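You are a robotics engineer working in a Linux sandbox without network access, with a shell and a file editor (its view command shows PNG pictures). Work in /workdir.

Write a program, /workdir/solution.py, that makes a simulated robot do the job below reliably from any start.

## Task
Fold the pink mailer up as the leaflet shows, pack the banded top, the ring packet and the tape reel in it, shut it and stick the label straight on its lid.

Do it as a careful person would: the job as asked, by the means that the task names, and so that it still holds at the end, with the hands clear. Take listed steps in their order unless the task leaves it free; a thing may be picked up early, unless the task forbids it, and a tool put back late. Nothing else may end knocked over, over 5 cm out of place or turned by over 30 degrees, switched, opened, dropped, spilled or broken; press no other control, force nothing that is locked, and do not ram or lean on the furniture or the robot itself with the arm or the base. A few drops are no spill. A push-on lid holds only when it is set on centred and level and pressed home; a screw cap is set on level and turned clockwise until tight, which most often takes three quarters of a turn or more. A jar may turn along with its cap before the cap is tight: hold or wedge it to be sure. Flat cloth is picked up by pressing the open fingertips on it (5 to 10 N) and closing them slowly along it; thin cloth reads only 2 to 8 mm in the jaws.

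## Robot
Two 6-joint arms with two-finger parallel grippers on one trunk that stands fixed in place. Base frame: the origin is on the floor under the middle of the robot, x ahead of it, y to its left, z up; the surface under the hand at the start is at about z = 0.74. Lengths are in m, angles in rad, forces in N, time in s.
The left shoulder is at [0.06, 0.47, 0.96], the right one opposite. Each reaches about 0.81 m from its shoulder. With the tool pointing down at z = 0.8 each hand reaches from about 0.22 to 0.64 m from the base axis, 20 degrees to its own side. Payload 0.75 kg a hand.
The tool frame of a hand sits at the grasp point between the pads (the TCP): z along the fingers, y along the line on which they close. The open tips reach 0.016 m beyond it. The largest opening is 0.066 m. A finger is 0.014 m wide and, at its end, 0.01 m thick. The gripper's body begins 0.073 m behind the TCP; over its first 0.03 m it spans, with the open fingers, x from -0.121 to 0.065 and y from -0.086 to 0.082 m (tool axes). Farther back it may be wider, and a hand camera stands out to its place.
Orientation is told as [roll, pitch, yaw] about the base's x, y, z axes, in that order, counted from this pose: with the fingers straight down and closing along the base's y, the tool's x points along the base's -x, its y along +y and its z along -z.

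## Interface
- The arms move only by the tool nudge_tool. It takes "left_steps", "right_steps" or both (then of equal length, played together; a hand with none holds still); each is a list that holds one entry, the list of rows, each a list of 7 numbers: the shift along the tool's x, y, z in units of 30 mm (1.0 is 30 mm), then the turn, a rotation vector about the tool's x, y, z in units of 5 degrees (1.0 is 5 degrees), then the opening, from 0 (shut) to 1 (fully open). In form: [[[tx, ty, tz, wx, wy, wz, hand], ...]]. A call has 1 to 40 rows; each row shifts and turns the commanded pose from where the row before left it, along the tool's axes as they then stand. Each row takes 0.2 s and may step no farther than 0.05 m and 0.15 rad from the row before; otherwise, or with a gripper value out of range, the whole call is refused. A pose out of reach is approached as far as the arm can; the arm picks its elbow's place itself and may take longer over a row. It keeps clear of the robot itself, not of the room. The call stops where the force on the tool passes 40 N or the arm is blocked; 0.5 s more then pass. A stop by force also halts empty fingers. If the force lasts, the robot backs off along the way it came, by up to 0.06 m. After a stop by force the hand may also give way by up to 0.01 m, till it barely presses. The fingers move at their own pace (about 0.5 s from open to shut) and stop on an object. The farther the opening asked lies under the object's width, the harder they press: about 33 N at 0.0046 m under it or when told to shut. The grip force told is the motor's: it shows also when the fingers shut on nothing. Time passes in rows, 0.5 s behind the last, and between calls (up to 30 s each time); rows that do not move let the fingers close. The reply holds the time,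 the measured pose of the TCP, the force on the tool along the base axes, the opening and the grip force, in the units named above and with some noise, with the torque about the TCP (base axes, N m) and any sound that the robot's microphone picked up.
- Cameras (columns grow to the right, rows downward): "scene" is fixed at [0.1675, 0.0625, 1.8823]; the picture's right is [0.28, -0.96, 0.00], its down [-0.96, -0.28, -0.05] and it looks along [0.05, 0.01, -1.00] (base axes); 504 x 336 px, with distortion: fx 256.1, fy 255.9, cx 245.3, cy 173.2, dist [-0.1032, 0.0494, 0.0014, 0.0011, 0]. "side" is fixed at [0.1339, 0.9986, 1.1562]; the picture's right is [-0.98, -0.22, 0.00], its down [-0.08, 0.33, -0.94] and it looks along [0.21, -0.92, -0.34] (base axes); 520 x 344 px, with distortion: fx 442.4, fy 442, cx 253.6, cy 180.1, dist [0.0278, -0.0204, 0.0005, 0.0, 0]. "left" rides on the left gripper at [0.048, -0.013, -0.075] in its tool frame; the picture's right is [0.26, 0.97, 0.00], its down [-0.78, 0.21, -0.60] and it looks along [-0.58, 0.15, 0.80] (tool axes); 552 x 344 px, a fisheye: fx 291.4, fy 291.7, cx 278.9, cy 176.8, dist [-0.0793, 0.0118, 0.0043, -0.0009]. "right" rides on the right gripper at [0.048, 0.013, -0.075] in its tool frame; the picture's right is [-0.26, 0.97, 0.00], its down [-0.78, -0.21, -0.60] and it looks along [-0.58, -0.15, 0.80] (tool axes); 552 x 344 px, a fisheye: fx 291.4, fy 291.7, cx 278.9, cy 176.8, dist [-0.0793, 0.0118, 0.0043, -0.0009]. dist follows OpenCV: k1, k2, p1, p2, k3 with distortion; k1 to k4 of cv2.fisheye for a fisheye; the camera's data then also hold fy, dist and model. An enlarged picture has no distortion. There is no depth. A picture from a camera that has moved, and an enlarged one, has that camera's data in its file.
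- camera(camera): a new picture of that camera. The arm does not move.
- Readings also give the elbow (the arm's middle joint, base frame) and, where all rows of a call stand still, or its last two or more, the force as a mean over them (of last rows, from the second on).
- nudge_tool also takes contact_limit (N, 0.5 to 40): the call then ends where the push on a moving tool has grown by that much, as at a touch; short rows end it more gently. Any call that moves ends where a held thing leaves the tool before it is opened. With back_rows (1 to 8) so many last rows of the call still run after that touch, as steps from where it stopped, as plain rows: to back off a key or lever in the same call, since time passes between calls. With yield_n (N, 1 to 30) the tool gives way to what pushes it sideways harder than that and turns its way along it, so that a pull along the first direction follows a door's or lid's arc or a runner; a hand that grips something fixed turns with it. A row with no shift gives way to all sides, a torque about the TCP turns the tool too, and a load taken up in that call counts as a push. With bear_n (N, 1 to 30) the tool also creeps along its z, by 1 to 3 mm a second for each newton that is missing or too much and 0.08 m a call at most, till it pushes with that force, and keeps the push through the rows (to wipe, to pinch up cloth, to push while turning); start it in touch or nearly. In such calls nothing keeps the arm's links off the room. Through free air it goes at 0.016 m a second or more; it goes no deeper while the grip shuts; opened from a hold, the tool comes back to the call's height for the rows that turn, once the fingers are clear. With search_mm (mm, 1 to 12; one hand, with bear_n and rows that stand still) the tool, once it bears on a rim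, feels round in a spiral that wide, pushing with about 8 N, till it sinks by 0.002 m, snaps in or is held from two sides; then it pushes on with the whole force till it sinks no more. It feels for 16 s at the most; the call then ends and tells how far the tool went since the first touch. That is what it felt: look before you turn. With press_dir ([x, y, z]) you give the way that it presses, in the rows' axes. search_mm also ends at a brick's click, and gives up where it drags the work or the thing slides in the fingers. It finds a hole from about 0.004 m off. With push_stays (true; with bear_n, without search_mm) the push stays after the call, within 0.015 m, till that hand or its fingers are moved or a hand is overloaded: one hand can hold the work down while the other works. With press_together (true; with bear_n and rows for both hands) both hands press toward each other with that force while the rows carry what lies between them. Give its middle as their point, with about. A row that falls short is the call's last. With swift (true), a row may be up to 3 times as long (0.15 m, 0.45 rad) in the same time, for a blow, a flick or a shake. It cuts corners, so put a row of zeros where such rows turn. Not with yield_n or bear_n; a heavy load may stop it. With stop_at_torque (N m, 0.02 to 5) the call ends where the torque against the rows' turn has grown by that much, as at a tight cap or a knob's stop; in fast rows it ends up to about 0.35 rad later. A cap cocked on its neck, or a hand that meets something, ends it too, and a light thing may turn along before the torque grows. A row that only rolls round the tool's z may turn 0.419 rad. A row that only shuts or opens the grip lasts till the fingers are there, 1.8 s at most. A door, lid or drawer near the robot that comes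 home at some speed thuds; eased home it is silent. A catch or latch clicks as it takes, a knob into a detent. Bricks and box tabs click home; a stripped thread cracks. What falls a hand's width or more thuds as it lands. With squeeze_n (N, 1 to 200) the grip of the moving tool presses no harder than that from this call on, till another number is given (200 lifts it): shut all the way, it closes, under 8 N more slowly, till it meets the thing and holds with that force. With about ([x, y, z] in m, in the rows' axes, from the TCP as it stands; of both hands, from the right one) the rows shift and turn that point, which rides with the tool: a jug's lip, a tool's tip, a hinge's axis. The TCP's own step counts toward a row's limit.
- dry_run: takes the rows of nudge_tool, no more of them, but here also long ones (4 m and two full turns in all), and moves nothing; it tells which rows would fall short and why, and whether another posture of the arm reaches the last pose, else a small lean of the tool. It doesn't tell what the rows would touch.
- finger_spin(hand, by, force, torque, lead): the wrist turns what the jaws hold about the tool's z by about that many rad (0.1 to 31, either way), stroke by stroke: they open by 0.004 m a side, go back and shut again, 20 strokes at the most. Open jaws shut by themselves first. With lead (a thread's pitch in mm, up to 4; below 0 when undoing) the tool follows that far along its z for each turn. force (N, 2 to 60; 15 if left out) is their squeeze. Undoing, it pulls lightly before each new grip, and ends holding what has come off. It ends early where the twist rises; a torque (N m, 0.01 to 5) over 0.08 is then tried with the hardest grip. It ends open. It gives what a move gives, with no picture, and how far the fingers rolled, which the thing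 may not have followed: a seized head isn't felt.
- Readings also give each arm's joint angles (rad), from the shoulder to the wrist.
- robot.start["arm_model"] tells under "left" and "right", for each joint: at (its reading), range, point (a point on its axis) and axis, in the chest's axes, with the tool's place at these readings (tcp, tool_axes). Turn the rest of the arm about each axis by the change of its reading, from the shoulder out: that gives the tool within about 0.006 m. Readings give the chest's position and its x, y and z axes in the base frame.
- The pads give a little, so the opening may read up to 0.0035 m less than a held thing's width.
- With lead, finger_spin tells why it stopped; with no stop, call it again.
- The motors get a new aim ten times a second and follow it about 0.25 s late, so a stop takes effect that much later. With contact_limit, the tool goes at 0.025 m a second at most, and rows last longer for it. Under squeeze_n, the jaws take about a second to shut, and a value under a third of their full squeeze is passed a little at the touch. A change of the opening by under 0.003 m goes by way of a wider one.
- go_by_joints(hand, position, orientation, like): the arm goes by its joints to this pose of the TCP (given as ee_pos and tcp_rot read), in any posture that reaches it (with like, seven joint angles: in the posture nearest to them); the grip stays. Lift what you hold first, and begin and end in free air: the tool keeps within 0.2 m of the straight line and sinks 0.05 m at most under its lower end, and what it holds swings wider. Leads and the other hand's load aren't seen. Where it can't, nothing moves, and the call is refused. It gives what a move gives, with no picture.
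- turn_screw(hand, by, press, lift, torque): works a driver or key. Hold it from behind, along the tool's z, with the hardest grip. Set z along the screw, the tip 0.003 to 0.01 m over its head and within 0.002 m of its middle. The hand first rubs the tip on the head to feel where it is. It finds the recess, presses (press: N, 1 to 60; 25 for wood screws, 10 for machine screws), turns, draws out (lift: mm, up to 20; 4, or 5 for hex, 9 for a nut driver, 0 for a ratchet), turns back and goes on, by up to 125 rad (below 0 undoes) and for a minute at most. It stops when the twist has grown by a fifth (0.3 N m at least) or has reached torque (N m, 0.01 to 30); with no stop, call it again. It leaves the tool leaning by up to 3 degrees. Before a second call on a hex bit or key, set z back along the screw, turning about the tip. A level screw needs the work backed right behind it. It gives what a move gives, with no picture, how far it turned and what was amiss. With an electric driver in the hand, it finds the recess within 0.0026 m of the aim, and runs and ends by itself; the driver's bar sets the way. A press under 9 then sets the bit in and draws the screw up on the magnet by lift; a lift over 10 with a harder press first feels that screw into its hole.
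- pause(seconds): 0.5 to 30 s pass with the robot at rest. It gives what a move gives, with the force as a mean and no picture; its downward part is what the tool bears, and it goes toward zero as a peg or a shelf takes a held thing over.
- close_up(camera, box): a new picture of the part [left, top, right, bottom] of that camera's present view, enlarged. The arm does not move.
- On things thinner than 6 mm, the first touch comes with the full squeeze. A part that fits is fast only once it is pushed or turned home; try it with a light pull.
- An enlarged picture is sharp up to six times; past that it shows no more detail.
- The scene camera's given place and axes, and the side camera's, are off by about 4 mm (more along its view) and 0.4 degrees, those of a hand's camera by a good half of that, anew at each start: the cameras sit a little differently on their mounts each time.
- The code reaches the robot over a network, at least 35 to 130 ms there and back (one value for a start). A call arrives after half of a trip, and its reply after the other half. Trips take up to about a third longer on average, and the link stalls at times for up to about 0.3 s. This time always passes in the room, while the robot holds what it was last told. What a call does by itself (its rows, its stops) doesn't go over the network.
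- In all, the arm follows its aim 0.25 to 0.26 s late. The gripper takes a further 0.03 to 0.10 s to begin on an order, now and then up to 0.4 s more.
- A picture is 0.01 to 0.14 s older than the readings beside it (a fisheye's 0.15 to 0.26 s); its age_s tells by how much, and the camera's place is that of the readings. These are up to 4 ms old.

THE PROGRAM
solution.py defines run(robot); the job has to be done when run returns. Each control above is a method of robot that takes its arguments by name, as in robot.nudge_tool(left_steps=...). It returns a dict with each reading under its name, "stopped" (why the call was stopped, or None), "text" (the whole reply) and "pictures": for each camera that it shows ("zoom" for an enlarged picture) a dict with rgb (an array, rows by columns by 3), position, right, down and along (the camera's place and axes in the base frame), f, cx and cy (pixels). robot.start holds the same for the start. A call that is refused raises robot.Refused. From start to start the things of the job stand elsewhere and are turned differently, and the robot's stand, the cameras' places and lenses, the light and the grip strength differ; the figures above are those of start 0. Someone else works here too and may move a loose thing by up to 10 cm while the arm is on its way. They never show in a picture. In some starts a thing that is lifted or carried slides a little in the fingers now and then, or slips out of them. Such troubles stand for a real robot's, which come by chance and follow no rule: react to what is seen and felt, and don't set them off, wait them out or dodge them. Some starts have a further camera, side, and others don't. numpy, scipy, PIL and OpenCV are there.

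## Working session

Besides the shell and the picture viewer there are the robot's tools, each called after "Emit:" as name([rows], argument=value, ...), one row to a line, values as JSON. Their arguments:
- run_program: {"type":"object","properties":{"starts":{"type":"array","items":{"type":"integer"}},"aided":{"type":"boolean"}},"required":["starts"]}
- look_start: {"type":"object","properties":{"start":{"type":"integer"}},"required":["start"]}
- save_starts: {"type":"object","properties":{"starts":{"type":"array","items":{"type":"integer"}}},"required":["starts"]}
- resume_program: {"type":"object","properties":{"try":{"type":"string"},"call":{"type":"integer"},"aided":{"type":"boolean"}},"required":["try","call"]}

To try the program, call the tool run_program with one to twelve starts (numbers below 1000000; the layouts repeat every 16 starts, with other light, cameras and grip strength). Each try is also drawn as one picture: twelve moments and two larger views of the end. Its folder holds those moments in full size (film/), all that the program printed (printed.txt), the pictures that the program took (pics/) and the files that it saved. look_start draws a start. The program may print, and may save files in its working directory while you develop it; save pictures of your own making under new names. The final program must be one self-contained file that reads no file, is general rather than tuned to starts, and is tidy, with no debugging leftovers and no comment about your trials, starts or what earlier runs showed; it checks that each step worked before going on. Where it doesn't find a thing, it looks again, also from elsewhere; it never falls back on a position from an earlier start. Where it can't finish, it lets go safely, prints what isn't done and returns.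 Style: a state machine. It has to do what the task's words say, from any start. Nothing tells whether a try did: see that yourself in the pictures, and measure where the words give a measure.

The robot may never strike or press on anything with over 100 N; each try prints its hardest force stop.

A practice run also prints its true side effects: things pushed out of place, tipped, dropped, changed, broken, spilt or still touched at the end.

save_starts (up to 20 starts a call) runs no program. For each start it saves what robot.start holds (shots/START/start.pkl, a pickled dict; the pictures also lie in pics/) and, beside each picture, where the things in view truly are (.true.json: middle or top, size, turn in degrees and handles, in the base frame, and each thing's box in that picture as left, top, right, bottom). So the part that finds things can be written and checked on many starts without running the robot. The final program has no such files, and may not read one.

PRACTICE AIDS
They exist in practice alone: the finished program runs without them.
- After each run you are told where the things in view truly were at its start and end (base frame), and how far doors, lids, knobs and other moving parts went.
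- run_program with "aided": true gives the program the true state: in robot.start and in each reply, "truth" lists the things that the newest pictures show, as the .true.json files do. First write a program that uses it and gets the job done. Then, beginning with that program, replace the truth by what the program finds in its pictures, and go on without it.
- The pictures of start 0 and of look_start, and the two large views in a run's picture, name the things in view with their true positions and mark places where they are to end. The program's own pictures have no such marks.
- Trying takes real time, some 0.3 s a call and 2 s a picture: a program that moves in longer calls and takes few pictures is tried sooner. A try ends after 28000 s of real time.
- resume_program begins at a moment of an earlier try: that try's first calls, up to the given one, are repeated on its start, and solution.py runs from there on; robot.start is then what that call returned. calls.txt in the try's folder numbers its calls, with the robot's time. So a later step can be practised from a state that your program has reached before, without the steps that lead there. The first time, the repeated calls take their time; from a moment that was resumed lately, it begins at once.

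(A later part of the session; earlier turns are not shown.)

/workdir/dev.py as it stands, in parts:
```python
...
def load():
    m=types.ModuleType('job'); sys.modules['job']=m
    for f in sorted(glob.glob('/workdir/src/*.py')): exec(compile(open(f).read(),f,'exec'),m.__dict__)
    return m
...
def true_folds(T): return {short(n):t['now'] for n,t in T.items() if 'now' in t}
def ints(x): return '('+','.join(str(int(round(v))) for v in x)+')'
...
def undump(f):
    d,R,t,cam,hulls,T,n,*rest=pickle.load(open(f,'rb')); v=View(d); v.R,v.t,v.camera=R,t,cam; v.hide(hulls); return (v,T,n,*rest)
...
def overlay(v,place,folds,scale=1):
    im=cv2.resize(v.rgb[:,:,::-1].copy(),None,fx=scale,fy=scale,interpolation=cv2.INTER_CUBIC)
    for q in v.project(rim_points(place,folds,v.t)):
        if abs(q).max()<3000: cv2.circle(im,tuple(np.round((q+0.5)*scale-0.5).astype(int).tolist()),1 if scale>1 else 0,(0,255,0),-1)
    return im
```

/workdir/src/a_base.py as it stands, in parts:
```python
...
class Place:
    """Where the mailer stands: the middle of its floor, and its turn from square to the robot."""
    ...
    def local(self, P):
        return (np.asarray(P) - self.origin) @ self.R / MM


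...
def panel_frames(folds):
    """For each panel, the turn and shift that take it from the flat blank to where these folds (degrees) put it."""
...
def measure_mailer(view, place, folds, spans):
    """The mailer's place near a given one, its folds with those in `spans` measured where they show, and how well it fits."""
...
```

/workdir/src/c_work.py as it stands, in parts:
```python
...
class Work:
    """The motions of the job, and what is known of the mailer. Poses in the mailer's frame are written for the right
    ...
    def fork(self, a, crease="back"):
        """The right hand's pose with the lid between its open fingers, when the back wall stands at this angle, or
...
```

```bash
cd /workdir; cat runs/094_start26/notes.txt | cut -c1-170
```

```text
== [0] t0 survey
  calibrated 12 [0.324 0.056 0.363]
== [45] t62 make_room
  edge 0.192 feeder -0.262 line 0.018
== [50] t73 square_up
  [52] look (0,0,0) 0.99  ||  | box(0,2,1) y0.2 t0
  [57] look (1,1,0) 0.96  ||  | box(-1,2,2) y0.4 t0
== [57] t87 lift_walls
  [60] look (0,0,0) 0.98  ||  | box(0,2,2) y0.4 t0
  [66] look (0,1,0) 0.98  ||  | box(0,1,1) y0.5 t0
  [102] look (7,3,1) 0.93 B30 || LI9 LT14 | box(-1,2,2) y0.1 t0
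== [102] t180 fold_back
  [103] look (0,0,0) 0.93 B31 || LI9 LT14 | box(-1,2,2) y0.1 t0
  [107] look (0,0,0) 0.92 B31 || B29 F17 LI9 LT14 | box(-1,2,2) y0.0 t0
  [109] look (-1,0,0) 0.90 B28 || B27 F18 LI9 LT14 | box(-1,2,2) y0.0 t0
  [114] STOP swing_fork<overfold_back stopped in row 4 (right hand): the held thing left the tool; the commanded pose is now the measured one
  [118] look (1,-1,-1) 0.96 B83 || B81 F18 LI9 LT14 | box(-2,1,2) y0.7 t0
== [118] t238 fold_front
  [119] look (0,0,0) 0.96 B83 || B81 F18 LI9 LT14 | box(-2,1,2) y0.7 t0
  [121] look (0,-1,0) 0.97 B80 || B79 F18 LI9 LT14 | box(-2,1,2) y0.6 t0
  [129] look (7,0,2) 0.96 B80 F73 || B79 F81 LI9 LT14 | box(-1,2,1) y0.0 t0
== [129] t280 fold_ears right
  [130] look (0,0,0) 0.97 B80 F73 || B79 F81 LI9 LT14 | box(-1,2,1) y0.0 t0
== [141] t312 fold_ears left
  [146] look (0,0,0) 0.93 B75 F67 || LI9 LT14 | box(-1,2,2) y0.3 t0
  [150] look (0,0,0) 0.92 B75 F67 || B74 F67 RBE80 RFE88 | box(-1,2,1) y0.3 t0
== [161] t359 erect_walls left flap
  [163] look (-1,0,0) 0.95 B69 F69 || B68 F69 RBE80 RFE88 | box(-2,2,1) y0.1 t0
  [166] ASIDE (2,0,0) 0.89 B69 F67 || B68 F69 RBE80 RFE88 | box(-2,0,1) y-0.1 t0
  [177] ASIDE (1,0,0) 0.79 B85 F81 || B84 F81 RBE80 RFE88 | box(-2,1,2) y-0.4 t0
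== [177] t389 raise_side left
  [179] look (0,0,0) 0.98 B85 || B84 F81 RBE80 RFE88 | box(-2,2,2) y-0.2 t0
  [188] look (-1,1,0) 0.96 B83 LO44 || B82 F81 RBE80 RFE88 | box(-2,3,1) y-0.3 t0
== [188] t411 roll_side left
  [193] roll_flap<roll_side heard: click
== [195] t432 shift 0.0527361023531121
  [200] look (1,1,0) 0.98 B82 || LFE89 LO90 LT80 | box(-2,2,1) y0.4 t0
  [206] look (6,-4,1) 0.98 B82 || LBE89 LFE89 LI100 LO90 LT79 | box(-2,2,1) y0.5 t0
== [206] t454 raise_side right
  [207] look (0,0,0) 0.98 B82 || LBE89 LFE89 LI100 LO90 LT79 | box(-2,2,1) y0.5 t0
  [213] look (10,1,-3) 0.59 B84 || B81 F81 LBE89 LFE89 LI100 LO90 LT79 | box(-1,-8,2) y3.1 t0
  [215] look (10,1,-3) 0.61 B84 || B81 F81 LBE89 LFE89 LI100 LO90 LT79 | box(-1,-8,2) y3.2 t0
  [234] look (3,4,0) 0.53 B85 RO40 || B81 F81 LBE89 LFE89 LI97 LO90 LT83 | box(4,-10,4) y3.0 t1
  [236] look (-3,1,0) 0.95 B81 RO44 || B81 F81 LBE89 LFE89 LI97 LO90 LT83 | box(0,3,3) y-0.1 t1
== [236] t501 roll_side right
  [241] roll_flap<roll_side heard: click
== [243] t523 shift 0.03
  [248] look (0,0,-1) 0.93 B82 || LBE89 LFE89 LI96 LO90 LT83 | box(-2,2,1) y0.1 t0
  [254] look (1,2,0) 0.94 B82 || LBE89 LFE89 LI98 LO90 LT82 | box(-2,2,1) y-0.2 t0
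== [254] t544 erect_walls right side
  [255] look (0,0,0) 0.95 B82 || LBE89 LFE89 LI98 LO90 LT82 | box(-2,2,1) y-0.3 t0
  [259] look (11,0,-1) 0.54 B85 || B81 F81 LBE89 LFE89 LI97 LO90 LT82 | box(-2,-10,2) y0.2 t0
  [261] look (11,0,-1) 0.54 B85 || B81 F81 LBE89 LFE89 LI97 LO90 LT82 | box(-2,-10,2) y0.3 t0
  [261] TROUBLE Trouble('the mailer does not look as it should') look:155<hold:200<erect_walls:127
      L(-75,-14,79) e(0,0,-1) F(-2,-3,18) w48 | B81 F81 LBE89 LFE89 LI97 LO90 LT82 | box(-2,2,2) y-0.3 t0
== [268] t562 erect_walls right side
  [269] look (-1,2,1) 0.96 B82 || LBE89 LFE89 LI96 LO90 LT84 | box(-2,2,1) y0.0 t0
  [273] look (11,0,0) 0.54 B85 || B81 F81 LBE89 LFE89 LI96 LO90 LT84 | box(-2,-10,2) y0.5 t0
  [275] look (11,0,0) 0.53 B85 || B81 F81 LBE89 LFE89 LI96 LO90 LT84 | box(-2,-10,2) y0.3 t0
  [275] TROUBLE Trouble('the mailer does not look as it should') look:155<hold:200<erect_walls:127
      L(-75,-15,79) e(0,-1,-1) F(1,1,18) w48 | B81 F81 LBE89 LFE89 LI96 LO90 LT84 | box(-2,2,2) y0.0 t0
== [281] t578 erect_walls right side
  [282] look (-3,2,1) 0.96 B81 || LBE89 LFE89 LI95 LO90 LT85 | box(-2,2,1) y0.5 t0
  [286] look (11,0,0) 0.54 B84 || B81 F81 LBE89 LFE89 LI95 LO90 LT85 RT80 | box(-1,-9,2) y0.9 t0
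  [288] look (11,0,0) 0.53 B84 || B81 F81 LBE89 LFE89 LI95 LO90 LT85 RT80 | box(-1,-9,2) y0.8 t0
  [288] TROUBLE Trouble('the mailer does not look as it should') look:155<hold:200<erect_walls:127
      L(-75,-15,78) e(0,-1,-2) F(-1,0,18) w48 | B81 F81 LBE89 LFE89 LI95 LO90 LT85 RT80 | box(-2,2,2) y0.5 t0
== [294] t595 erect_walls right side
  [295] look (-3,3,1) 0.94 B82 || LBE89 LFE89 LI94 LO90 LT85 | box(-2,2,1) y-0.1 t0
  [299] look (11,0,-1) 0.57 B84 || B81 F81 LBE89 LFE89 LI94 LO90 LT85 | box(-2,-9,2) y0.8 t1
  [301] look (11,0,-1) 0.56 B84 || B81 F81 LBE89 LFE89 LI94 LO90 LT85 | box(-2,-8,2) y0.8 t1
  [304] ASIDE (-10,4,1) 0.96 B82 F80 || B81 F81 LBE89 LFE89 LI94 LO90 LT85 | box(2,1,2) y-0.4 t1
== [304] t606 pack 0
  [309] look (-12,2,1) 0.92 B82 || LBE89 LFE89 LI94 LO90 LT85 | box(-2,2,1) y-0.3 t0
  find banded top left [0.422 0.394 1.728] [0.422, 0.396, 0.757]
== [322] t643 pack 1
  [324] look (-2,0,0) 0.93 B82 || LBE89 LFE89 LI94 LO90 LT85 | box(-2,2,1) y0.5 t0
  find ring packet left [0.269 0.51  1.676] [0.268, 0.511, 0.748]
== [337] t675 pack 2
  [339] look (0,-1,0) 0.94 B82 || LBE89 LFE89 LI94 LO90 LT85 | box(-2,1,1) y0.4 t0
  find tape reel left [0.279 0.356 0.   ] [0.279, 0.359, 0.757]
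== [355] t706 fold_tuck
  [357] look (5,-2,0) 0.93 B82 || LBE89 LFE89 LI94 LO90 LT85 | box(-1,1,1) y0.1 t0
  [362] look (10,1,-1) 0.56 B85 || B81 F81 LBE89 LFE89 LI94 LO90 LT85 | box(-1,-9,2) y0.9 t0
  [364] look (10,1,-1) 0.55 B85 || B81 F81 LBE89 LFE89 LI94 LO90 LT85 | box(-1,-9,2) y0.8 t0
  [367] ASIDE (-10,2,1) 0.97 B82 F81 Lid0 Tk1 || B82 F81 LBE89 LFE89 LI94 LO90 LT85 | box(1,1,2) y0.0 t0
  [376] ASIDE (-10,1,1) 0.97 B82 F81 Lid4 Tk55 || B82 F82 LBE89 LFE89 LI94 LO90 LT85 Lid3 Tk55 | box(0,1,1) y0.2 t0
== [376] t750 fold_wing right
  [378] look (0,-1,0) 0.58 B86 || B82 F82 LBE89 LFE89 LI94 LO90 LT85 Lid3 Tk55 | box(-3,-9,1) y0.9 t0
  [380] look (12,-1,0) 0.58 B86 || B82 F82 LBE89 LFE89 LI94 LO90 LT85 Lid3 Tk55 | box(-3,-9,1) y0.9 t0
  [383] ASIDE (-10,2,1) 0.96 B82 F81 Lid4 Tk54 || B82 F82 LBE89 LFE89 LI94 LO90 LT86 Lid3 Tk55 | box(-1,1,1) y0.2 t0
  [389] look (1,1,1) 0.55 B84 RW91 || B82 F82 LBE89 LFE89 LI93 LO90 LT86 Tk54 | box(-3,-9,1) y-0.0 t0
  [391] look (7,0,1) 0.57 B84 RW92 || B82 F82 LBE89 LFE89 LI93 LO90 LT86 Tk54 | box(-3,-9,1) y-0.1 t0
== [391] t779 fold_wing left
  [395] look (0,1,0) 0.61 B83 || LBE89 LFE89 LI93 LO90 LT86 Tk54 | box(-2,-8,1) y0.4 t0
  [397] look (0,1,0) 0.61 B83 || LBE89 LFE89 LI93 LO90 LT86 Tk54 | box(-2,-8,1) y0.4 t0
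  [401] look (0,1,0) 0.53 B84 || B82 F82 RBE89 RFE89 RI99 RW91 RO90 RT80 Tk54 | box(-2,-9,2) y0.3 t0
  [403] look (3,3,0) 0.55 B84 || B82 F82 RBE89 RFE89 RI99 RW91 RO90 RT80 Tk54 | box(-2,-9,2) y0.3 t0
  [406] ASIDE (-10,-1,-1) 0.85 B82 F81 Lid-1 Tk50 || B82 F82 RBE89 RFE89 RI99 RW91 RO90 RT80 Tk54 | box(-2,1,2) y0.9 t0
  [412] look (-10,-2,-2) 0.92 B93 LW3 || B91 F82 RBE90 RFE90 RI99 RW96 RO90 RT81 Tk54 | box(-2,2,1) y0.9 t0
  [412] TROUBLE Trouble('the left wing of the lid is not folded') fold_wing:210
      R(77,-3,78) e(2,0,-2) F(2,-2,19) w48 | B91 F82 LW4 RBE90 RFE90 RI99 RW96 RO90 RT81 Tk54 | box(-2,2,1) y0.9 t0
== [418] t828 fold_wing left
  [419] look (2,1,1) 0.92 B93 || LBE89 LFE90 LI93 LW4 LO90 LT86 Tk54 | box(-1,1,1) y0.9 t0
  [423] look (0,0,0) 0.90 B92 || B91 F82 RBE89 RFE89 RI99 RW93 RO90 RT80 Tk54 | box(-1,2,2) y1.2 t1
  [426] ASIDE (1,-1,1) 0.95 B91 F81 Lid2 Tk54 || B91 F82 RBE89 RFE89 RI99 RW93 RO90 RT80 Tk54 | box(-3,1,2) y0.3 t0
  [432] look (-1,0,1) 0.94 B90 LW88 || B91 F82 RBE89 RFE89 RI96 RW91 RO90 RT83 Tk54 | box(-1,3,2) y0.3 t0
== [432] t860 shut
  [436] look (1,0,0) 0.93 B90 || LBE89 LFE90 LI93 LW93 LO90 LT86 Tk54 | box(-1,2,1) y0.4 t0
  [439] ASIDE (1,-3,0) 0.84 B89 F81 Lid2 Tk54 || B91 LBE89 LFE90 LI93 LW93 LO90 LT86 Tk54 | box(-5,1,1) y0.6 t0
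== [452] t901 press_home
  [455] look (-3,3,1) 0.92 B90 Lid86 || LBE89 LFE90 LI93 LW92 LO90 LT86 Lid92 | box(-1,2,1) y0.7 t0
  [458] ASIDE (1,-4,-1) 0.95 B90 Lid84 || B91 LBE89 LFE90 LI93 LW92 LO90 LT86 Lid92 Tk88 | box(-5,1,1) y1.3 t0
  [466] ASIDE (1,-4,0) 0.95 B90 Lid97 || B91 LBE89 LFE90 LI93 LW92 LO90 LT86 Lid92 Tk88 | box(-6,0,1) y1.0 t0
== [466] t926 stick_label
  [468] look (0,0,0) 0.89 B90 || LBE89 LFE90 LI93 LW92 LO90 LT86 Lid92 | box(-2,2,1) y0.6 t0
  label fit [-0.444 -6.085 -2.714]
  label fit [-0.394  0.914 -1.386]
== [489] t968 smooth_label
  [492] look (0,1,0) 0.77 B90 || LBE89 LFE90 LI93 LW92 LO90 LT86 Lid92 | box(-2,2,1) y0.7 t0
  label fit [ 3.69   0.217 -0.055]
  [501] look (5,-9,0) 0.80 B89 || LBE89 LFE90 LI93 LW92 LO90 LT86 RT86 | box(-2,1,1) y0.8 t0
  label fit [3.627 0.328 0.03 ]
END undone: ['stick the label on'] t1014 LBE89 LFE90 LI93 LW92 LO90 LT86 RT86 | box(-2,1,1) y0.8 t0
    label-lid (23,2,2) yaw 0.0 tilt 3 [0.812, 0.816]
```

```bash
cd /workdir; tail -32 runs/094_start17/notes.txt | cut -c1-170 | head -24; echo; sed -n '/roll_side/,$p' runs/094_start25/notes.txt | cut -c1-200 | head -40
```

```text
  [136] look (0,0,0) 0.97 B85 || B84 F17 LI10 LT14 | box(4,-3,1) y-0.3 t0
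  [138] look (-1,-1,0) 0.98 B82 || B81 F18 LI10 LT14 | box(4,-2,2) y-0.2 t0
  [146] look (-5,-3,10) 0.40 B70 F80 || B81 F46 LI10 LT8 | box(4,39,2) y-0.2 t0
  [148] look (0,-6,1) 0.97 B81 F45 || B81 F46 LI10 LT8 | box(4,-3,2) y-0.2 t0
  [148] TROUBLE Trouble('the mailer has moved under the hand') hold:201<fold_front:113
      L(-148,2,5) e(0,2,-1) F(-2,-2,21) w66 | B81 F46 LI10 LT8 | box(4,-3,2) y-0.2 t0
== [155] t320 fold_front
  [156] look (1,0,0) 0.98 B81 F45 || LI10 LT10 | box(4,-4,2) y-0.3 t0
  [161] look (0,0,0) 0.97 B81 F45 || B81 F46 LI10 LT10 | box(4,-3,2) y-0.3 t0
  [163] look (20,-2,7) 0.97 B81 F45 || B80 F45 LI10 LT10 | box(4,-3,2) y-0.2 t0
  [171] look (6,2,1) 0.96 B81 F79 || B80 F84 LI10 LT10 | box(4,-4,1) y-0.6 t0
== [171] t368 fold_ears right
  [172] look (0,0,0) 0.98 B81 F79 || B80 F84 LI10 LT10 | box(4,-4,2) y-0.6 t0
  [173] TROUBLE Trouble('a hand cannot follow its path') push_ear:396<fold_ears:121
      L(-146,-1,4) e(0,1,-1) F(-1,-2,17) w66 R(174,74,91) e(0,0,0) F(3,-12,3) w33 | B80 F84 LI10 LT10 | box(4,-4,2) y-0.6 t0
== [183] t388 fold_ears right
  [184] look (1,-1,0) 0.98 B81 F79 || LI10 LT10 | box(4,-3,2) y-0.4 t0
  [189] look (0,0,0) 0.97 B81 F79 || B80 F84 LI10 LT10 | box(5,-3,2) y-0.4 t0
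  [190] TROUBLE Trouble('a hand cannot follow its path') push_ear:396<fold_ears:121
      L(-142,0,4) e(0,0,-2) F(-2,-2,20) w66 R(175,75,89) e(0,0,0) F(3,-13,2) w46 | B80 F84 LI10 LT10 | box(5,-3,2) y-0.4 t0
== [200] t414 fold_ears right
  [201] look (1,-1,0) 0.98 B80 F79 || LI10 LT10 | box(5,-3,2) y-0.5 t0
  [206] look (-1,0,0) 0.98 B80 F79 || B80 F83 LI10 LT10 | box(4,-2,2) y-0.6 t0
  [207] TROUBLE Trouble('a hand cannot follow its path') push_ear:396<fold_ears:121

== [276] t577 roll_side left
  [294] look (-2,1,1) 0.97 B81 || LBE89 LFE89 LI105 LO90 LT74 | box(-1,-7,1) y-0.3 t0
  [301] look (0,0,0) 0.97 B81 || B80 F84 LBE89 LFE89 LI105 LO90 LT75 | box(-1,-7,2) y-0.3 t0
  [301] TROUBLE Trouble('the tab of the left side wall did not click') roll_side:158
      L(-76,-14,79) e(-2,0,-1) F(-1,-1,19) w47 | B80 F84 LBE89 LFE89 LI105 LO90 LT75 | box(-1,-7,2) y-0.3 t0
== [307] t638 roll_side left
  [308] look (0,-1,0) 0.97 B81 || LBE89 LFE89 LI104 LO90 LT75 | box(-1,-7,1) y-0.3 t0
  [312] look (1,1,0) 0.96 B81 || B80 F84 RBE82 RFE88 | box(0,-6,2) y-0.5 t0
  [330] look (-2,1,1) 0.98 B81 || LBE89 LFE89 LI103 LO90 LT76 | box(-1,-7,1) y0.3 t0
  [336] look (0,1,0) 0.96 B81 || B80 F84 LBE89 LFE89 LI101 LO90 LT78 | box(0,-6,2) y0.2 t0
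  [336] TROUBLE Trouble('the tab of the left side wall did not click') roll_side:158
      L(-74,-15,80) e(0,-2,0) F(-2,-2,17) w47 | B80 F84 LBE89 LFE89 LI101 LO90 LT78 | box(0,-6,2) y0.2 t0
== [342] t703 roll_side left
  [343] look (0,0,0) 0.97 B81 || LBE90 LFE89 LI100 LO90 LT79 | box(-1,-6,1) y-0.2 t0
  [348] look (0,0,0) 0.96 B81 || B80 F84 RBE82 RFE88 | box(-1,-7,1) y-0.3 t0
  [366] look (-3,0,1) 0.97 B81 || LBE89 LFE89 LI102 LO90 LT78 | box(-1,-7,1) y0.2 t0
  [370] look (0,0,0) 0.97 B81 || B80 F84 LBE89 LFE89 LI99 LO90 LT80 | box(-1,-7,2) y0.1 t0
  [370] TROUBLE Trouble('the tab of the left side wall did not click') roll_side:158
      L(-76,-15,79) e(-1,-1,-1) F(-3,-2,19) w47 | B80 F84 LBE89 LFE89 LI99 LO90 LT80 | box(-1,-7,2) y0.1 t0
== [376] t768 roll_side left
  [377] look (0,0,0) 0.97 B81 || LBE89 LFE89 LI99 LO90 LT80 | box(-1,-7,1) y0.1 t0
  [381] look (0,1,0) 0.97 B81 || B80 F84 RBE82 RFE88 | box(-1,-7,2) y-0.1 t0
  [399] look (-2,0,1) 0.98 B81 || LBE89 LFE89 LI101 LO90 LT78 | box(-2,-7,1) y-0.0 t0
  [405] look (0,0,0) 0.98 B81 || B81 F83 LBE90 LFE90 LI100 LO90 LT80 | box(-2,-7,1) y-0.1 t0
  [405] TROUBLE Trouble('the tab of the left side wall did not click') roll_side:158
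      L(-74,-14,79) e(1,0,-1) F(-3,-2,21) w47 | B81 F83 LBE90 LFE90 LI100 LO90 LT80 | box(-2,-7,1) y-0.1 t0
END undone: ['fold the mailer up', 'pack the banded top', 'pack the ring packet', 'pack the tape reel', 'shut the lid', 'stick the label on'] t835 LBE89 LFE89 LI98 LO90 LT81 | box(-1,-7,1) y-0.1 t0
    label-lid (324,-207,-45) yaw -14.0 tilt 0 [0.814, 0.816]
```

```bash
cd /workdir; cat > lk.py <<'EOF'
# re-run looks from dumps:  lk.py run:n ...
from dev import *
ims=[]
for a in sys.argv[1:]:
    r,n=a.split(':'); f=glob.glob(f'runs/{r}*/v{int(n):03d}_*.pkl')[0]
    v,T,n,px,folds,spans=undump(f); p,fo,fit=measure_mailer(v,Place(*px),folds,spans)
    print(a,ints((p.x-px)*[1000,1000,57.3]),round(fit,2),{k:round(fo.get(k,-99)) for k in spans},'true box',ints(p.local(T['pink mailer']['centre'])))
    im=overlay(v,p,fo); ev=np.dstack([(v.evidence*100+128).astype(np.uint8)]*3); ev[v.blocked>0]=(255,128,0)
    h=420; ims.append(np.vstack([cv2.resize(x,(int(x.shape[1]*h/x.shape[0]),h),interpolation=cv2.INTER_AREA) for x in (im,ev)]))
cv2.imwrite('v/a.png',np.hstack(ims))
EOF
python lk.py 094_start26:255 094_start26:259 094_start26:304; grep -n "box" runs/094_start25/notes.txt | sed -n '1p;5p;12p;20p' | cut -c1-140; grep -E "overfold_front" runs/094_start17/trace.txt | cut -c1-200 | head -8; grep -E "STOP|TROUBLE" runs/094_start22/notes.txt runs/094_start25/notes.txt| cut -c1-220
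```

```text
094_start26:255 (0,0,0) 0.95 {'back': 82} true box (-2,2,1)
094_start26:259 (11,0,-1) 0.54 {'back': 85} true box (-2,-10,2)
094_start26:304 (-10,4,1) 0.96 {'back': 82, 'front': 80} true box (2,1,2)
6:  [52] look (0,0,0) 0.98  ||  | box(-1,-7,1) y0.2 t0
11:  [71] look (1,2,0) 0.98  ||  | box(1,-7,1) y-0.3 t0
24:  [152] look (0,0,0) 0.97 B31 || LI18 LT4 | box(0,-8,1) y-0.1 t0
36:  [187] look (-1,1,0) 0.98 B81 F29 || LI14 | box(-1,-8,1) y0.5 t0
139 t274 >overfold_front<fold_front: L(-143,2,4) e(8,-9,-1) F(0,-10,23) w66 R(23,-111,100) e(-431,-24,-189) F(8,-4,1) w66 | B81 F18 LI10 LT14 | box(4,-2,2) y-0.2 t0 
140 t276 overfold_front<fold_front: L(-144,2,4) e(7,-9,-1) F(-3,-10,24) w66 R(22,-110,13) e(1,-1,0) F(-1,0,4) w32 | B81 F15 LI10 LT14 | box(4,-2,2) y-0.2 t0 
141 t279 overfold_front<fold_front: L(-144,6,5) e(7,-6,0) F(0,-6,21) w66 R(21,-64,56) e(-4,-10,-1) F(-13,3,-5) w33 | B81 F53 LI10 LT14 | box(4,7,5) y1.8 t3 
142 t281 overfold_front<fold_front: L(-151,12,5) e(0,0,-1) F(0,-4,19) w66 R(16,-5,40) e(-9,-16,0) F(9,-9,5) w33 | B81 F82 LI10 LT10 | box(1,31,2) y8.8 t0 
143 t302 overfold_front<fold_front: L(-151,13,5) e(0,2,-1) F(0,-4,21) w66 R(16,-1,39) e(-9,-13,-1) F(3,-6,3) w33 | B81 F82 LI10 LT9 | box(0,34,2) y9.8 t0 
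144 t308 overfold_front<fold_front: L(-151,13,5) e(0,2,-1) F(0,-2,22) w66 R(189,-101,150) e(-1,-1,0) F(-6,3,-2) w32 | B81 F46 LI10 LT8 | box(0,35,2) y9.8 t0 
164 t333 >overfold_front<fold_front: L(-145,0,5) e(2,0,0) F(1,0,19) w66 R(21,-92,128) e(-414,99,-159) F(8,-7,-1) w32 | B80 F45 LI10 LT10 | box(4,-3,1) y-0.2 t0 
165 t335 overfold_front<fold_front: L(-145,0,5) e(2,0,0) F(0,0,19) w66 R(22,-90,41) e(1,-1,0) F(-1,0,4) w32 | B80 F45 LI10 LT10 | box(4,-3,2) y-0.2 t0 
runs/094_start22/notes.txt:  [55] STOP both<shove stopped in row 12 (right hand): the force on the tool passed its limit at 40 N (the readings are from after the stop); the commanded pose is now the measured on
runs/094_start22/notes.txt:  [55] TROUBLE Trouble('stopped in row 12 (right hand): the force on the tool passed its limit at 40 N (the readings are from after the stop); the commanded pose is now the measured one') both:
runs/094_start22/notes.txt:  [100] STOP pinch_flap<lift_walls stopped in row 6 (right hand): the force on the tool passed its limit at 40 N (the readings are from after the stop); the commanded pose is now the measured o
runs/094_start22/notes.txt:  [100] TROUBLE Trouble('stopped in row 6 (right hand): the force on the tool passed its limit at 40 N (the readings are from after the stop); the commanded pose is now the measured one') pinch
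runs/094_start22/notes.txt:  [176] STOP swing_fork<overfold_back stopped in row 5 (right hand): the held thing left the tool; the commanded pose is now the measured one
runs/094_start22/notes.txt:  [390] TROUBLE Trouble('the right wing of the lid is not folded') fold_wing:210
runs/094_start22/notes.txt:  [411] TROUBLE Trouble('the right wing of the lid is not folded') fold_wing:210
runs/094_start22/notes.txt:  [431] TROUBLE Trouble('the right wing of the lid is not folded') fold_wing:210
runs/094_start22/notes.txt:  [452] TROUBLE Trouble('the right wing of the lid is not folded') fold_wing:210
runs/094_start25/notes.txt:  [97] STOP enter_fork<tip_blank stopped in row 14 (right hand): the force on the tool passed its limit at 40 N (the readings are from after the stop); the commanded pose is now the measured on
runs/094_start25/notes.txt:  [97] TROUBLE Trouble('stopped in row 14 (right hand): the force on the tool passed its limit at 40 N (the readings are from after the stop); the commanded pose is now the measured one') enter
runs/094_start25/notes.txt:  [165] STOP swing_fork<overfold_back stopped in row 4 (right hand): the held thing left the tool; the commanded pose is now the measured one
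runs/094_start25/notes.txt:  [180] TROUBLE Trouble('the mailer has moved under the hand') hold:201<fold_front:113
runs/094_start25/notes.txt:  [196] TROUBLE Trouble('the mailer did not slide along') drag:211<fold_front:110
runs/094_start25/notes.txt:  [301] TROUBLE Trouble('the tab of the left side wall did not click') roll_side:158
runs/094_start25/notes.txt:  [336] TROUBLE Trouble('the tab of the left side wall did not click') roll_side:158
runs/094_start25/notes.txt:  [370] TROUBLE Trouble('the tab of the left side wall did not click') roll_side:158
runs/094_start25/notes.txt:  [405] TROUBLE Trouble('the tab of the left side wall did not click') roll_side:158
```

View /workdir/v/a.png

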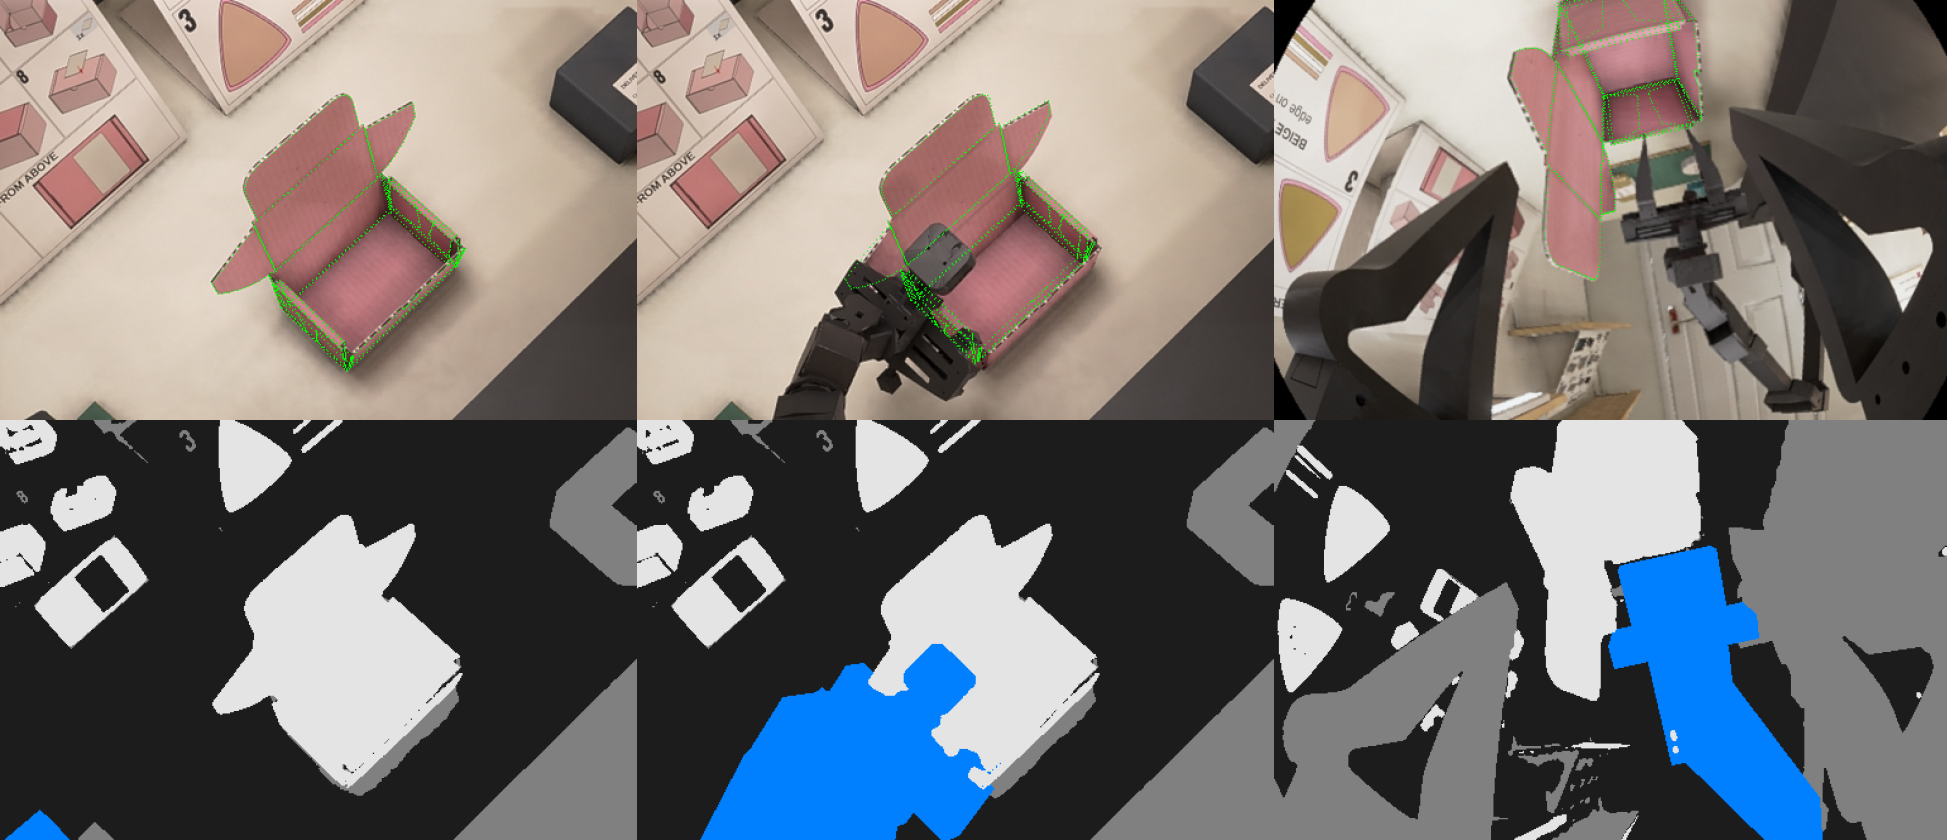

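```bash
cd /workdir; t(){ awk -v a=$2 -v b=$3 '$1>=a&&$1<=b' runs/094_start$1/trace.txt | sed 's/<[a-z_]*:/:/' | cut -c1-${4:-175}; echo; }; t 22 53 55; t 22 94 100; t 25 90 97; t 25 170 176; t 25 191 194; t 26 120 126;  t 25 277 289
```

```text
53 t80 both: L(-57,-84,11) e(1,-1,-1) F(-1,2,4) w0 R(97,25,13) e(0,-3,1) F(-1,0,4) w0 |  | box(6,1,1) y-0.5 t0 
54 t82 both: L(-57,-83,3) e(1,0,-1) F(0,-1,9) w0 R(98,25,5) e(1,-2,1) F(5,0,14) w0 |  | box(4,2,1) y-0.5 t0 
55 t85 both: L(-12,-149,5) e(-33,34,1) F(-2,-6,1) w0 R(112,3,8) e(-9,24,4) F(2,-1,1) w0 |  | box(24,-36,2) y8.5 t0 

94 t144 lift_edge: L(-219,-22,26) e(-1,0,-1) F(4,3,-5) w56 R(1,-14,7) e(-1,1,1) F(8,-3,23) w0 |  | box(4,-1,1) y-0.5 t0 
95 t144 lift_edge: L(-212,-23,13) e(-1,-1,1) F(-4,-3,2) w56 R(1,-14,7) e(-1,1,1) F(7,-4,23) w0 |  | box(4,-1,1) y-0.5 t0 
96 t148 lift_edge: L(-203,-22,16) e(1,0,-2) F(-6,0,-5) w57 R(1,-14,7) e(-1,1,1) F(8,-3,24) w0 | LI6 LT6 | box(4,-1,1) y-0.5 t0 
97 t151 lift_edge: L(-218,-23,27) e(1,-1,-1) F(2,1,4) w56 R(1,-14,7) e(-1,1,1) F(7,-4,24) w0 | LI3 LT5 | box(4,-1,1) y-0.5 t0 
98 t152 pinch_flap: L(-210,-22,12) e(1,0,-1) F(1,1,2) w53 R(1,-14,7) e(-1,1,1) F(7,-3,24) w0 | LI3 LT5 | box(4,-1,1) y-0.5 t0 
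99 t155 pinch_flap: L(-164,-21,67) e(-2,1,-1) F(2,5,-4) w53 R(1,-14,7) e(-1,1,1) F(7,-4,23) w0 | LI18 LO12 LT27 | box(4,-1,1) y-0.5 t0 
100 t157 pinch_flap: L(-183,-24,52) e(0,-2,-1) F(0,-2,-1) w2 R(-1,-15,7) e(-3,1,1) F(0,-1,0) w0 | LI23 LO10 LT28 | box(-1,-2,2) y-0.5 t0 

90 t138 pinch_flap: L(-164,-20,67) e(-2,2,-1) F(1,6,-3) w53 R(-1,-14,6) e(-2,1,0) F(7,-4,22) w0 | LI30 LO12 LT15 | box(0,-7,1) y-0.3 t0 
91 t141 pinch_flap: L(-183,-23,53) e(1,-1,0) F(2,0,2) w2 R(-2,-15,6) e(-3,0,0) F(3,-3,19) w0 | LI34 LO12 LT16 | box(-3,-7,1) y-0.3 t0 
92 t142 unpin: L(-182,-22,53) e(0,0,0) F(1,0,3) w2 R(-1,-15,7) e(-1,0,0) F(5,-2,5) w0 | LI34 LO12 LT16 | box(-2,-7,1) y-0.4 t0 
93 t145 unpin: L(-182,-22,53) e(0,-1,0) F(1,-1,3) w2 R(0,-16,96) e(1,-1,-1) F(-1,0,-7) w0 | LI35 LO12 LT16 | box(-3,-7,2) y-0.4 t0 
94 t146 tip_blank: L(-182,-33,72) e(0,0,0) F(4,5,-3) w2 R(-1,-16,97) e(1,-1,1) F(0,0,-5) w0 | LI34 LO10 LT15 | box(-4,-9,17) y0.6 t10 
95 t148 tip_blank: L(-182,-32,71) e(1,1,-1) F(-3,-4,1) w2 R(0,-36,97) e(1,-1,1) F(-3,1,-5) w0 | LI34 LO11 LT15 | box(-3,-7,18) y0.6 t10 
96 t151 >enter_fork: L(-181,-31,71) e(1,2,0) F(-1,-3,1) w2 R(198,100,198) e(199,135,101) F(-3,6,-4) w0 | LI34 LO11 LT15 | box(-2,-7,18) y0.6 t10 
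97 t154 enter_fork: L(-181,-31,72) e(2,3,0) F(0,0,0) w2 R(129,172,66) e(85,7,25) F(-7,13,-10) w66 | LI34 LO11 LT15 | box(-2,-6,18) y0.6 t10 

171 t327 drag: L(-144,44,5) e(8,-10,0) F(-2,-9,23) w66 | B81 F13 LI18 LT4 | box(2,32,2) y-0.4 t0 
173 t330 >overfold_front: L(-145,4,5) e(8,-10,0) F(0,-9,23) w66 R(21,-111,101) e(-412,-27,-186) F(8,-4,2) w65 | B81 F13 LI18 LT4 | box(1,-7,2) y-0.0 t0 
174 t332 overfold_front: L(-145,4,5) e(8,-10,0) F(-1,-8,23) w66 R(21,-109,13) e(0,0,-1) F(1,-1,3) w34 | B81 F13 LI18 LT4 | box(1,-7,2) y-0.0 t0 
175 t334 overfold_front: L(-149,9,4) e(4,-5,-1) F(1,-4,20) w66 R(21,-65,55) e(-4,-11,-2) F(-11,3,-6) w34 | B81 F45 LI18 LO3 LT4 | box(-1,10,6) y4.0 t3 
176 t337 overfold_front: L(-154,15,5) e(0,1,0) F(-1,-2,18) w66 R(19,-2,38) e(-6,-13,-2) F(9,-8,3) w34 | B80 F59 LI17 | box(-5,40,2) y13.0 t0 

191 t380 pin: L(-142,-1,15) e(0,-1,-1) F(3,3,-4) w66 | B80 F30 LI14 | box(-1,-8,1) y0.5 t0 
192 t381 pin: L(-141,0,15) e(1,0,-1) F(4,6,-5) w66 | B80 F30 LI14 | box(-1,-8,1) y0.5 t0 
193 t383 pin: L(-141,-1,5) e(1,-1,-1) F(-3,-3,19) w66 | B80 F30 LI14 LT3 | box(-1,-8,2) y0.5 t0 

120 t242 drag: L(-141,42,4) e(7,-9,-1) F(-3,-12,25) w66 | B79 F18 LI9 LT14 | box(0,42,2) y0.7 t0 
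122 t245 >overfold_front: L(-142,1,4) e(8,-9,-1) F(-1,-11,24) w66 R(22,-111,100) e(-410,-21,-188) F(7,-3,2) w66 | B79 F18 LI9 LT14 | box(-2,1,2) y0.6 t0 
123 t247 overfold_front: L(-143,1,4) e(7,-8,-1) F(-3,-11,26) w66 R(21,-109,14) e(0,0,0) F(0,0,4) w33 | B79 F17 LI9 LT14 | box(-2,1,2) y0.6 t0 
124 t249 overfold_front: L(-143,3,4) e(7,-6,-1) F(0,-7,22) w66 R(20,-64,56) e(-5,-10,-1) F(-12,3,-5) w33 | B79 F58 LI9 LT14 | box(-2,6,2) y1.6 t0 
125 t252 overfold_front: L(-144,4,4) e(6,-5,-1) F(0,-6,22) w66 R(18,5,45) e(-7,-6,5) F(5,-5,6) w33 | B79 F134 LI9 LT14 | box(-3,9,1) y1.6 t0 
126 t272 overfold_front: L(-144,5,4) e(6,-4,-1) F(-1,-6,22) w66 R(18,6,43) e(-7,-5,4) F(3,-3,4) w33 | B79 F136 LI9 LT14 | box(-2,9,1) y1.6 t0 

277 t580 >fly_die: L(-240,-41,219) e(176,29,-72) F(-1,0,3) w33 R(143,0,6) e(-1,2,0) F(0,-2,19) w66 | B81 F85 LI18 RBE83 RFE88 | box(-1,-7,2) y-0.3 t0 
278 t582 roll_flap: L(-214,-43,83) e(0,0,3) F(0,1,2) w66 R(143,0,6) e(-1,2,0) F(0,-2,19) w66 | LFE89 LI18 LO38 LT5 RBE83 RFE88 | box(-1,-7,2) y-0.3 t0 
279 t588 roll_flap: L(-67,-15,20) e(-1,1,0) F(2,0,3) w39 R(143,0,6) e(0,3,0) F(1,-2,19) w66 | F84 LBE90 LFE90 LI78 LO90 LT76 RFE88 | box(0,-7,2) y-0.3 t0 
280 t590 roll_flap: L(-79,-17,23) e(0,-1,-2) F(15,8,-7) w9 R(143,0,6) e(0,3,0) F(0,-1,19) w66 | LBE90 LFE90 LI111 LO90 LT69 RBE83 RFE88 | box(0,-8,2) y-0.3 t0 
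281 t593 roll_flap: L(-81,-20,11) e(1,-4,-9) F(8,3,8) w9 R(143,0,6) e(-1,2,0) F(0,-1,18) w66 | LBE89 LFE89 LI105 LO90 LT75 RBE83 RFE88 | box(-1,-8,2) y0.7 t0 
282 t595 roll_flap: L(-73,-17,21) e(0,-1,-1) F(-8,-4,2) w23 R(143,0,6) e(-1,2,0) F(0,-1,19) w66 | LBE89 LFE89 LI105 LO90 LT75 RBE83 RFE88 | box(-1,-8,2) y0.7 t0 
283 t598 roll_flap: L(-80,-16,22) e(0,0,-3) F(13,8,-1) w9 R(143,0,6) e(-1,2,0) F(0,-1,20) w66 | LBE89 LFE89 LI107 LO90 LT73 RBE83 RFE88 | box(-1,-8,2) y0.7 t0 
284 t600 roll_flap: L(-81,-19,11) e(1,-3,-9) F(8,4,10) w9 R(143,0,6) e(-1,2,0) F(0,-1,19) w66 | LBE89 LFE89 LI105 LO90 LT75 RBE83 RFE88 | box(-1,-9,2) y0.7 t0 
285 t603 roll_flap: L(-74,-15,20) e(0,1,-2) F(-9,-5,2) w24 R(143,0,6) e(-1,2,0) F(0,-1,19) w66 | LBE90 LFE90 LI105 LO90 LT74 RBE83 RFE88 | box(-1,-9,2) y0.7 t0 
286 t605 roll_flap: L(-80,-15,23) e(0,1,-2) F(9,5,-2) w9 R(143,0,6) e(-1,2,0) F(0,-2,21) w66 | LBE89 LFE89 LI107 LO90 LT74 RBE83 RFE88 | box(-1,-9,2) y0.7 t0 
287 t608 roll_flap: L(-81,-19,11) e(1,-3,-9) F(7,3,10) w10 R(143,0,6) e(-1,2,0) F(0,-1,18) w66 | LBE89 LFE89 LI105 LO90 LT75 RBE83 RFE88 | box(-1,-9,2) y0.7 t0 
288 t610 roll_flap: L(-74,-14,21) e(0,2,-1) F(-8,-5,3) w23 R(143,0,6) e(-1,2,0) F(0,-1,19) w66 | LBE89 LFE89 LI105 LO90 LT74 RBE83 RFE88 | box(-1,-9,2) y0.7 t0 
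289 t613 roll_flap: L(-80,-16,102) e(0,0,2) F(2,0,-4) w33 R(143,0,6) e(-1,2,0) F(0,-2,18) w66 | LFE89 LI105 LO90 LT74 RBE82 RFE88 | box(-1,-9,2) y0.7 t0 
```

```bash
cd /workdir; cat > tab.py <<'EOF'
from dev import *
def tab(f,h):
    R,t=panel_frames(f)[h+' inner']; e=R@vec(SIGN[h]*237.1,0,CARD/2)+t; return abs(e[0]),e[2]
for r in sys.argv[1:]:
    print(r); last={}
    for f in sorted(glob.glob(f'runs/{r}/v*_*.pkl')):
        d=pickle.load(open(f,'rb')); T,n=d[5],d[6]; fo=true_folds(T)
        for h in HANDS:
            if fo.get(h+' inner',0)>60 and T[f'pink mailer {h} inner wall']['n']>=n-1:
                s='%s o%.1f t%.1f i%.1f u%.2f w%.2f'%(h[0],fo[h+' outer'],fo[h+' top'],fo[h+' inner'],*tab(fo,h))
                if last.get(h)!=s and last.get(h+'n',0)<9: print('  ',n,s); last[h+'n']=last.get(h+'n',0)+1
                last[h]=s
EOF
python tab.py 094_start25 094_start26 094_start22; grep heard runs/094_start2*/notes.txt; sed -n '/\[188\]/,/\[200\]/p' runs/094_start25/notes.txt | cut -c1-150;  awk '$1>=195&&$1<=196' runs/094_start25/trace.txt; python - <<'EOF'
import pickle,glob
d=pickle.load(open(sorted(glob.glob('/workdir/runs/094_start25/v*_*.pkl'))[-1],'rb')); print(d[5]['label feeder'],d[5]['pink mailer left inner wall'])
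EOF
```

```text
094_start25
   294 l o89.7 t74.3 i105.0 u75.75 w2.13
   301 l o89.8 t74.6 i104.6 u75.61 w2.09
   308 l o89.7 t75.2 i104.1 u75.72 w2.03
   330 l o89.7 t75.9 i103.3 u75.57 w1.95
   336 l o89.6 t78.5 i100.9 u75.76 w1.66
   343 l o89.6 t78.9 i100.5 u75.75 w1.62
   366 l o89.7 t77.6 i101.7 u75.66 w1.76
   370 l o89.6 t80.2 i99.1 u75.59 w1.47
   377 l o89.6 t80.4 i98.9 u75.59 w1.44
094_start26
   206 l o89.6 t79.2 i100.1 u75.62 w1.58
   213 l o89.6 t79.3 i100.1 u75.74 w1.57
   215 l o89.6 t79.3 i100.0 u75.61 w1.57
   234 l o89.6 t82.8 i96.6 u75.68 w1.16
   248 l o89.6 t82.9 i96.5 u75.67 w1.15
   254 l o89.6 t81.7 i97.7 u75.69 w1.29
   259 l o89.8 t82.3 i97.1 u75.68 w1.19
   261 l o89.7 t82.4 i97.0 u75.68 w1.19
   269 l o89.6 t83.8 i95.6 u75.66 w1.04
   321 r o89.6 t80.3 i99.0 u75.59 w1.45
   336 r o89.6 t80.3 i99.1 u75.72 w1.45
   412 r o90.3 t80.6 i98.8 u75.72 w1.33
   423 r o89.7 t80.4 i98.9 u75.59 w1.43
   432 r o89.6 t83.2 i96.2 u75.67 w1.11
   480 r o89.7 t83.1 i96.2 u75.54 w1.11
094_start22
   268 l o89.6 t79.3 i100.1 u75.74 w1.57
   273 l o89.6 t80.3 i99.1 u75.72 w1.45
   290 l o89.6 t85.3 i94.1 u75.64 w0.86
   302 l o89.6 t86.3 i93.1 u75.63 w0.75
   329 r o89.6 t80.0 i99.3 u75.60 w1.49
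   360 r o89.6 t80.0 i99.4 u75.73 w1.49
   367 l o89.5 t86.3 i93.1 u75.63 w0.76
   379 l o89.6 t86.4 i93.0 u75.63 w0.73
   390 l o89.5 t86.5 i92.9 u75.63 w0.74
   397 l o89.6 t86.6 i92.8 u75.63 w0.71
   402 l o89.5 t86.6 i92.8 u75.63 w0.72
runs/094_start22/notes.txt:  [255] roll_flap<roll_side heard: click
runs/094_start22/notes.txt:  [295] roll_flap<roll_side heard: click
runs/094_start26/notes.txt:  [193] roll_flap<roll_side heard: click
runs/094_start26/notes.txt:  [241] roll_flap<roll_side heard: click
195 t385 drag<fold_front: L(-148,-4,5) e(1,0,-1) F(0,-2,17) w66 | B80 F30 LI14 LT3 | box(-3,-15,1) y-2.5 t0 
{'name': 'label feeder', 'centre': [0.414, -0.325, 0.777], 'size': [0.12, 0.118, 0.075], 'yaw': -89.0, 'tilt': 0, 'foot_top_z': [0.74, 0.815], 'n': 399} {'name': 'pink mailer left inner wall', 'centre': [0.405, 0.099, 0.78], 'handles': [[0.405, 0.099, 0.752]], 'moves': 'turns', 'axis': [0.97, 0.26, 0.0], 'pivot': [0.404, 0.1, 0.816], 'now': 99.7, 'shut_open': [90.0, 0.0], 'n': 405}
```

```bash
cd /workdir; cat > fk.py <<'EOF'
from dev import *
import clear,types
w=Work.__new__(Work)
def parts(p,R,grip):
    g=grip*33; F=[]
    for z in np.arange(0,89,6):
        ww=min(28,7+21*z/66); t=min(26,max(10,0.45*z))
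        F+=[(x,s*(g+y),-z) for x in(-ww,0,ww) for s in(-1,1) for y in ((0,) if x else (0,t))]
    return {k:v@R.T+p for k,v in dict(clear.FIX,fing=np.array(F)).items()}
e=w.fork(0); print(e['p'],e['R'])
for off in ((95,0,30),(90,0,0),(60,0,0),(0,0,0)):
    P=parts(e['p']+off,e['R'],1); print(off)
    for k,X in P.items():
        low=X[X[:,2]<85]
        if len(low): print('   ',k,'below 85: u %.0f..%.0f v %.0f..%.0f w %.0f'%(low[:,0].min(),low[:,0].max(),low[:,1].min(),low[:,1].max(),low[:,2].min()))
for a in (20,30,58,78):
  for c in ('back','front'):
    e=w.fork(a,c); P=parts(e['p']-110*e['R'][:,2]*(c=='back'),e['R'],1); print(a,c,e['p'],[(k,ints([X[X[:,2]<85][:,0].max(),X[X[:,2]<85][:,1].min()])) for k,X in P.items() if X[:,2].min()<85])
EOF
python fk.py; grep "edge 0" runs/094*/notes.txt
```

```text
[ 43.751 165.27   41.   ] [[ 0.087 -0.492 -0.866]
 [-0.985 -0.174  0.   ]
 [-0.15   0.853 -0.5  ]]
(95, 0, 30)
    rail below 85: u 234..284 v 143..209 w 39
    cam below 85: u 233..243 v 105..136 w 79
    fing below 85: u 154..241 v 143..199 w 34
(90, 0, 0)
    rail below 85: u 212..279 v 137..209 w 9
    cam below 85: u 211..254 v 99..136 w 49
    brk below 85: u 239..241 v 204..225 w 81
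    wrist below 85: u 241..283 v 136..202 w 66
    fing below 85: u 113..236 v 141..199 w 4
(60, 0, 0)
    rail below 85: u 182..249 v 137..209 w 9
    cam below 85: u 181..224 v 99..136 w 49
    brk below 85: u 209..211 v 204..225 w 81
    wrist below 85: u 211..253 v 136..202 w 66
    fing below 85: u 83..206 v 141..199 w 4
(0, 0, 0)
    rail below 85: u 122..189 v 137..209 w 9
    cam below 85: u 121..164 v 99..136 w 49
    brk below 85: u 149..151 v 204..225 w 81
    wrist below 85: u 151..193 v 136..202 w 66
    fing below 85: u 23..146 v 141..199 w 4
20 back [ 44.349 155.952  62.613] [('rail', '(261,154)'), ('fing', '(160,170)')]
20 front [ 44.349 150.041  96.131] [('rail', '(190,141)'), ('fing', '(135,141)')]
30 back [ 45.287 143.213  81.781] []
30 front [ 45.287 130.084 130.781] []
58 back [ 49.524  88.348 113.402] []
58 front [ 49.524  42.28  196.511] []
78 back [ 53.686  45.105 117.339] []
78 front [ 53.686 -32.52  213.198] []
runs/094_start17/notes.txt:  edge 0.192 feeder -0.242 line 0.038
runs/094_start22/notes.txt:  edge 0.174 feeder -0.308 line -0.018
runs/094_start25/notes.txt:  edge 0.189 feeder -0.261 line 0.019
runs/094_start26/notes.txt:  edge 0.192 feeder -0.262 line 0.018
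```

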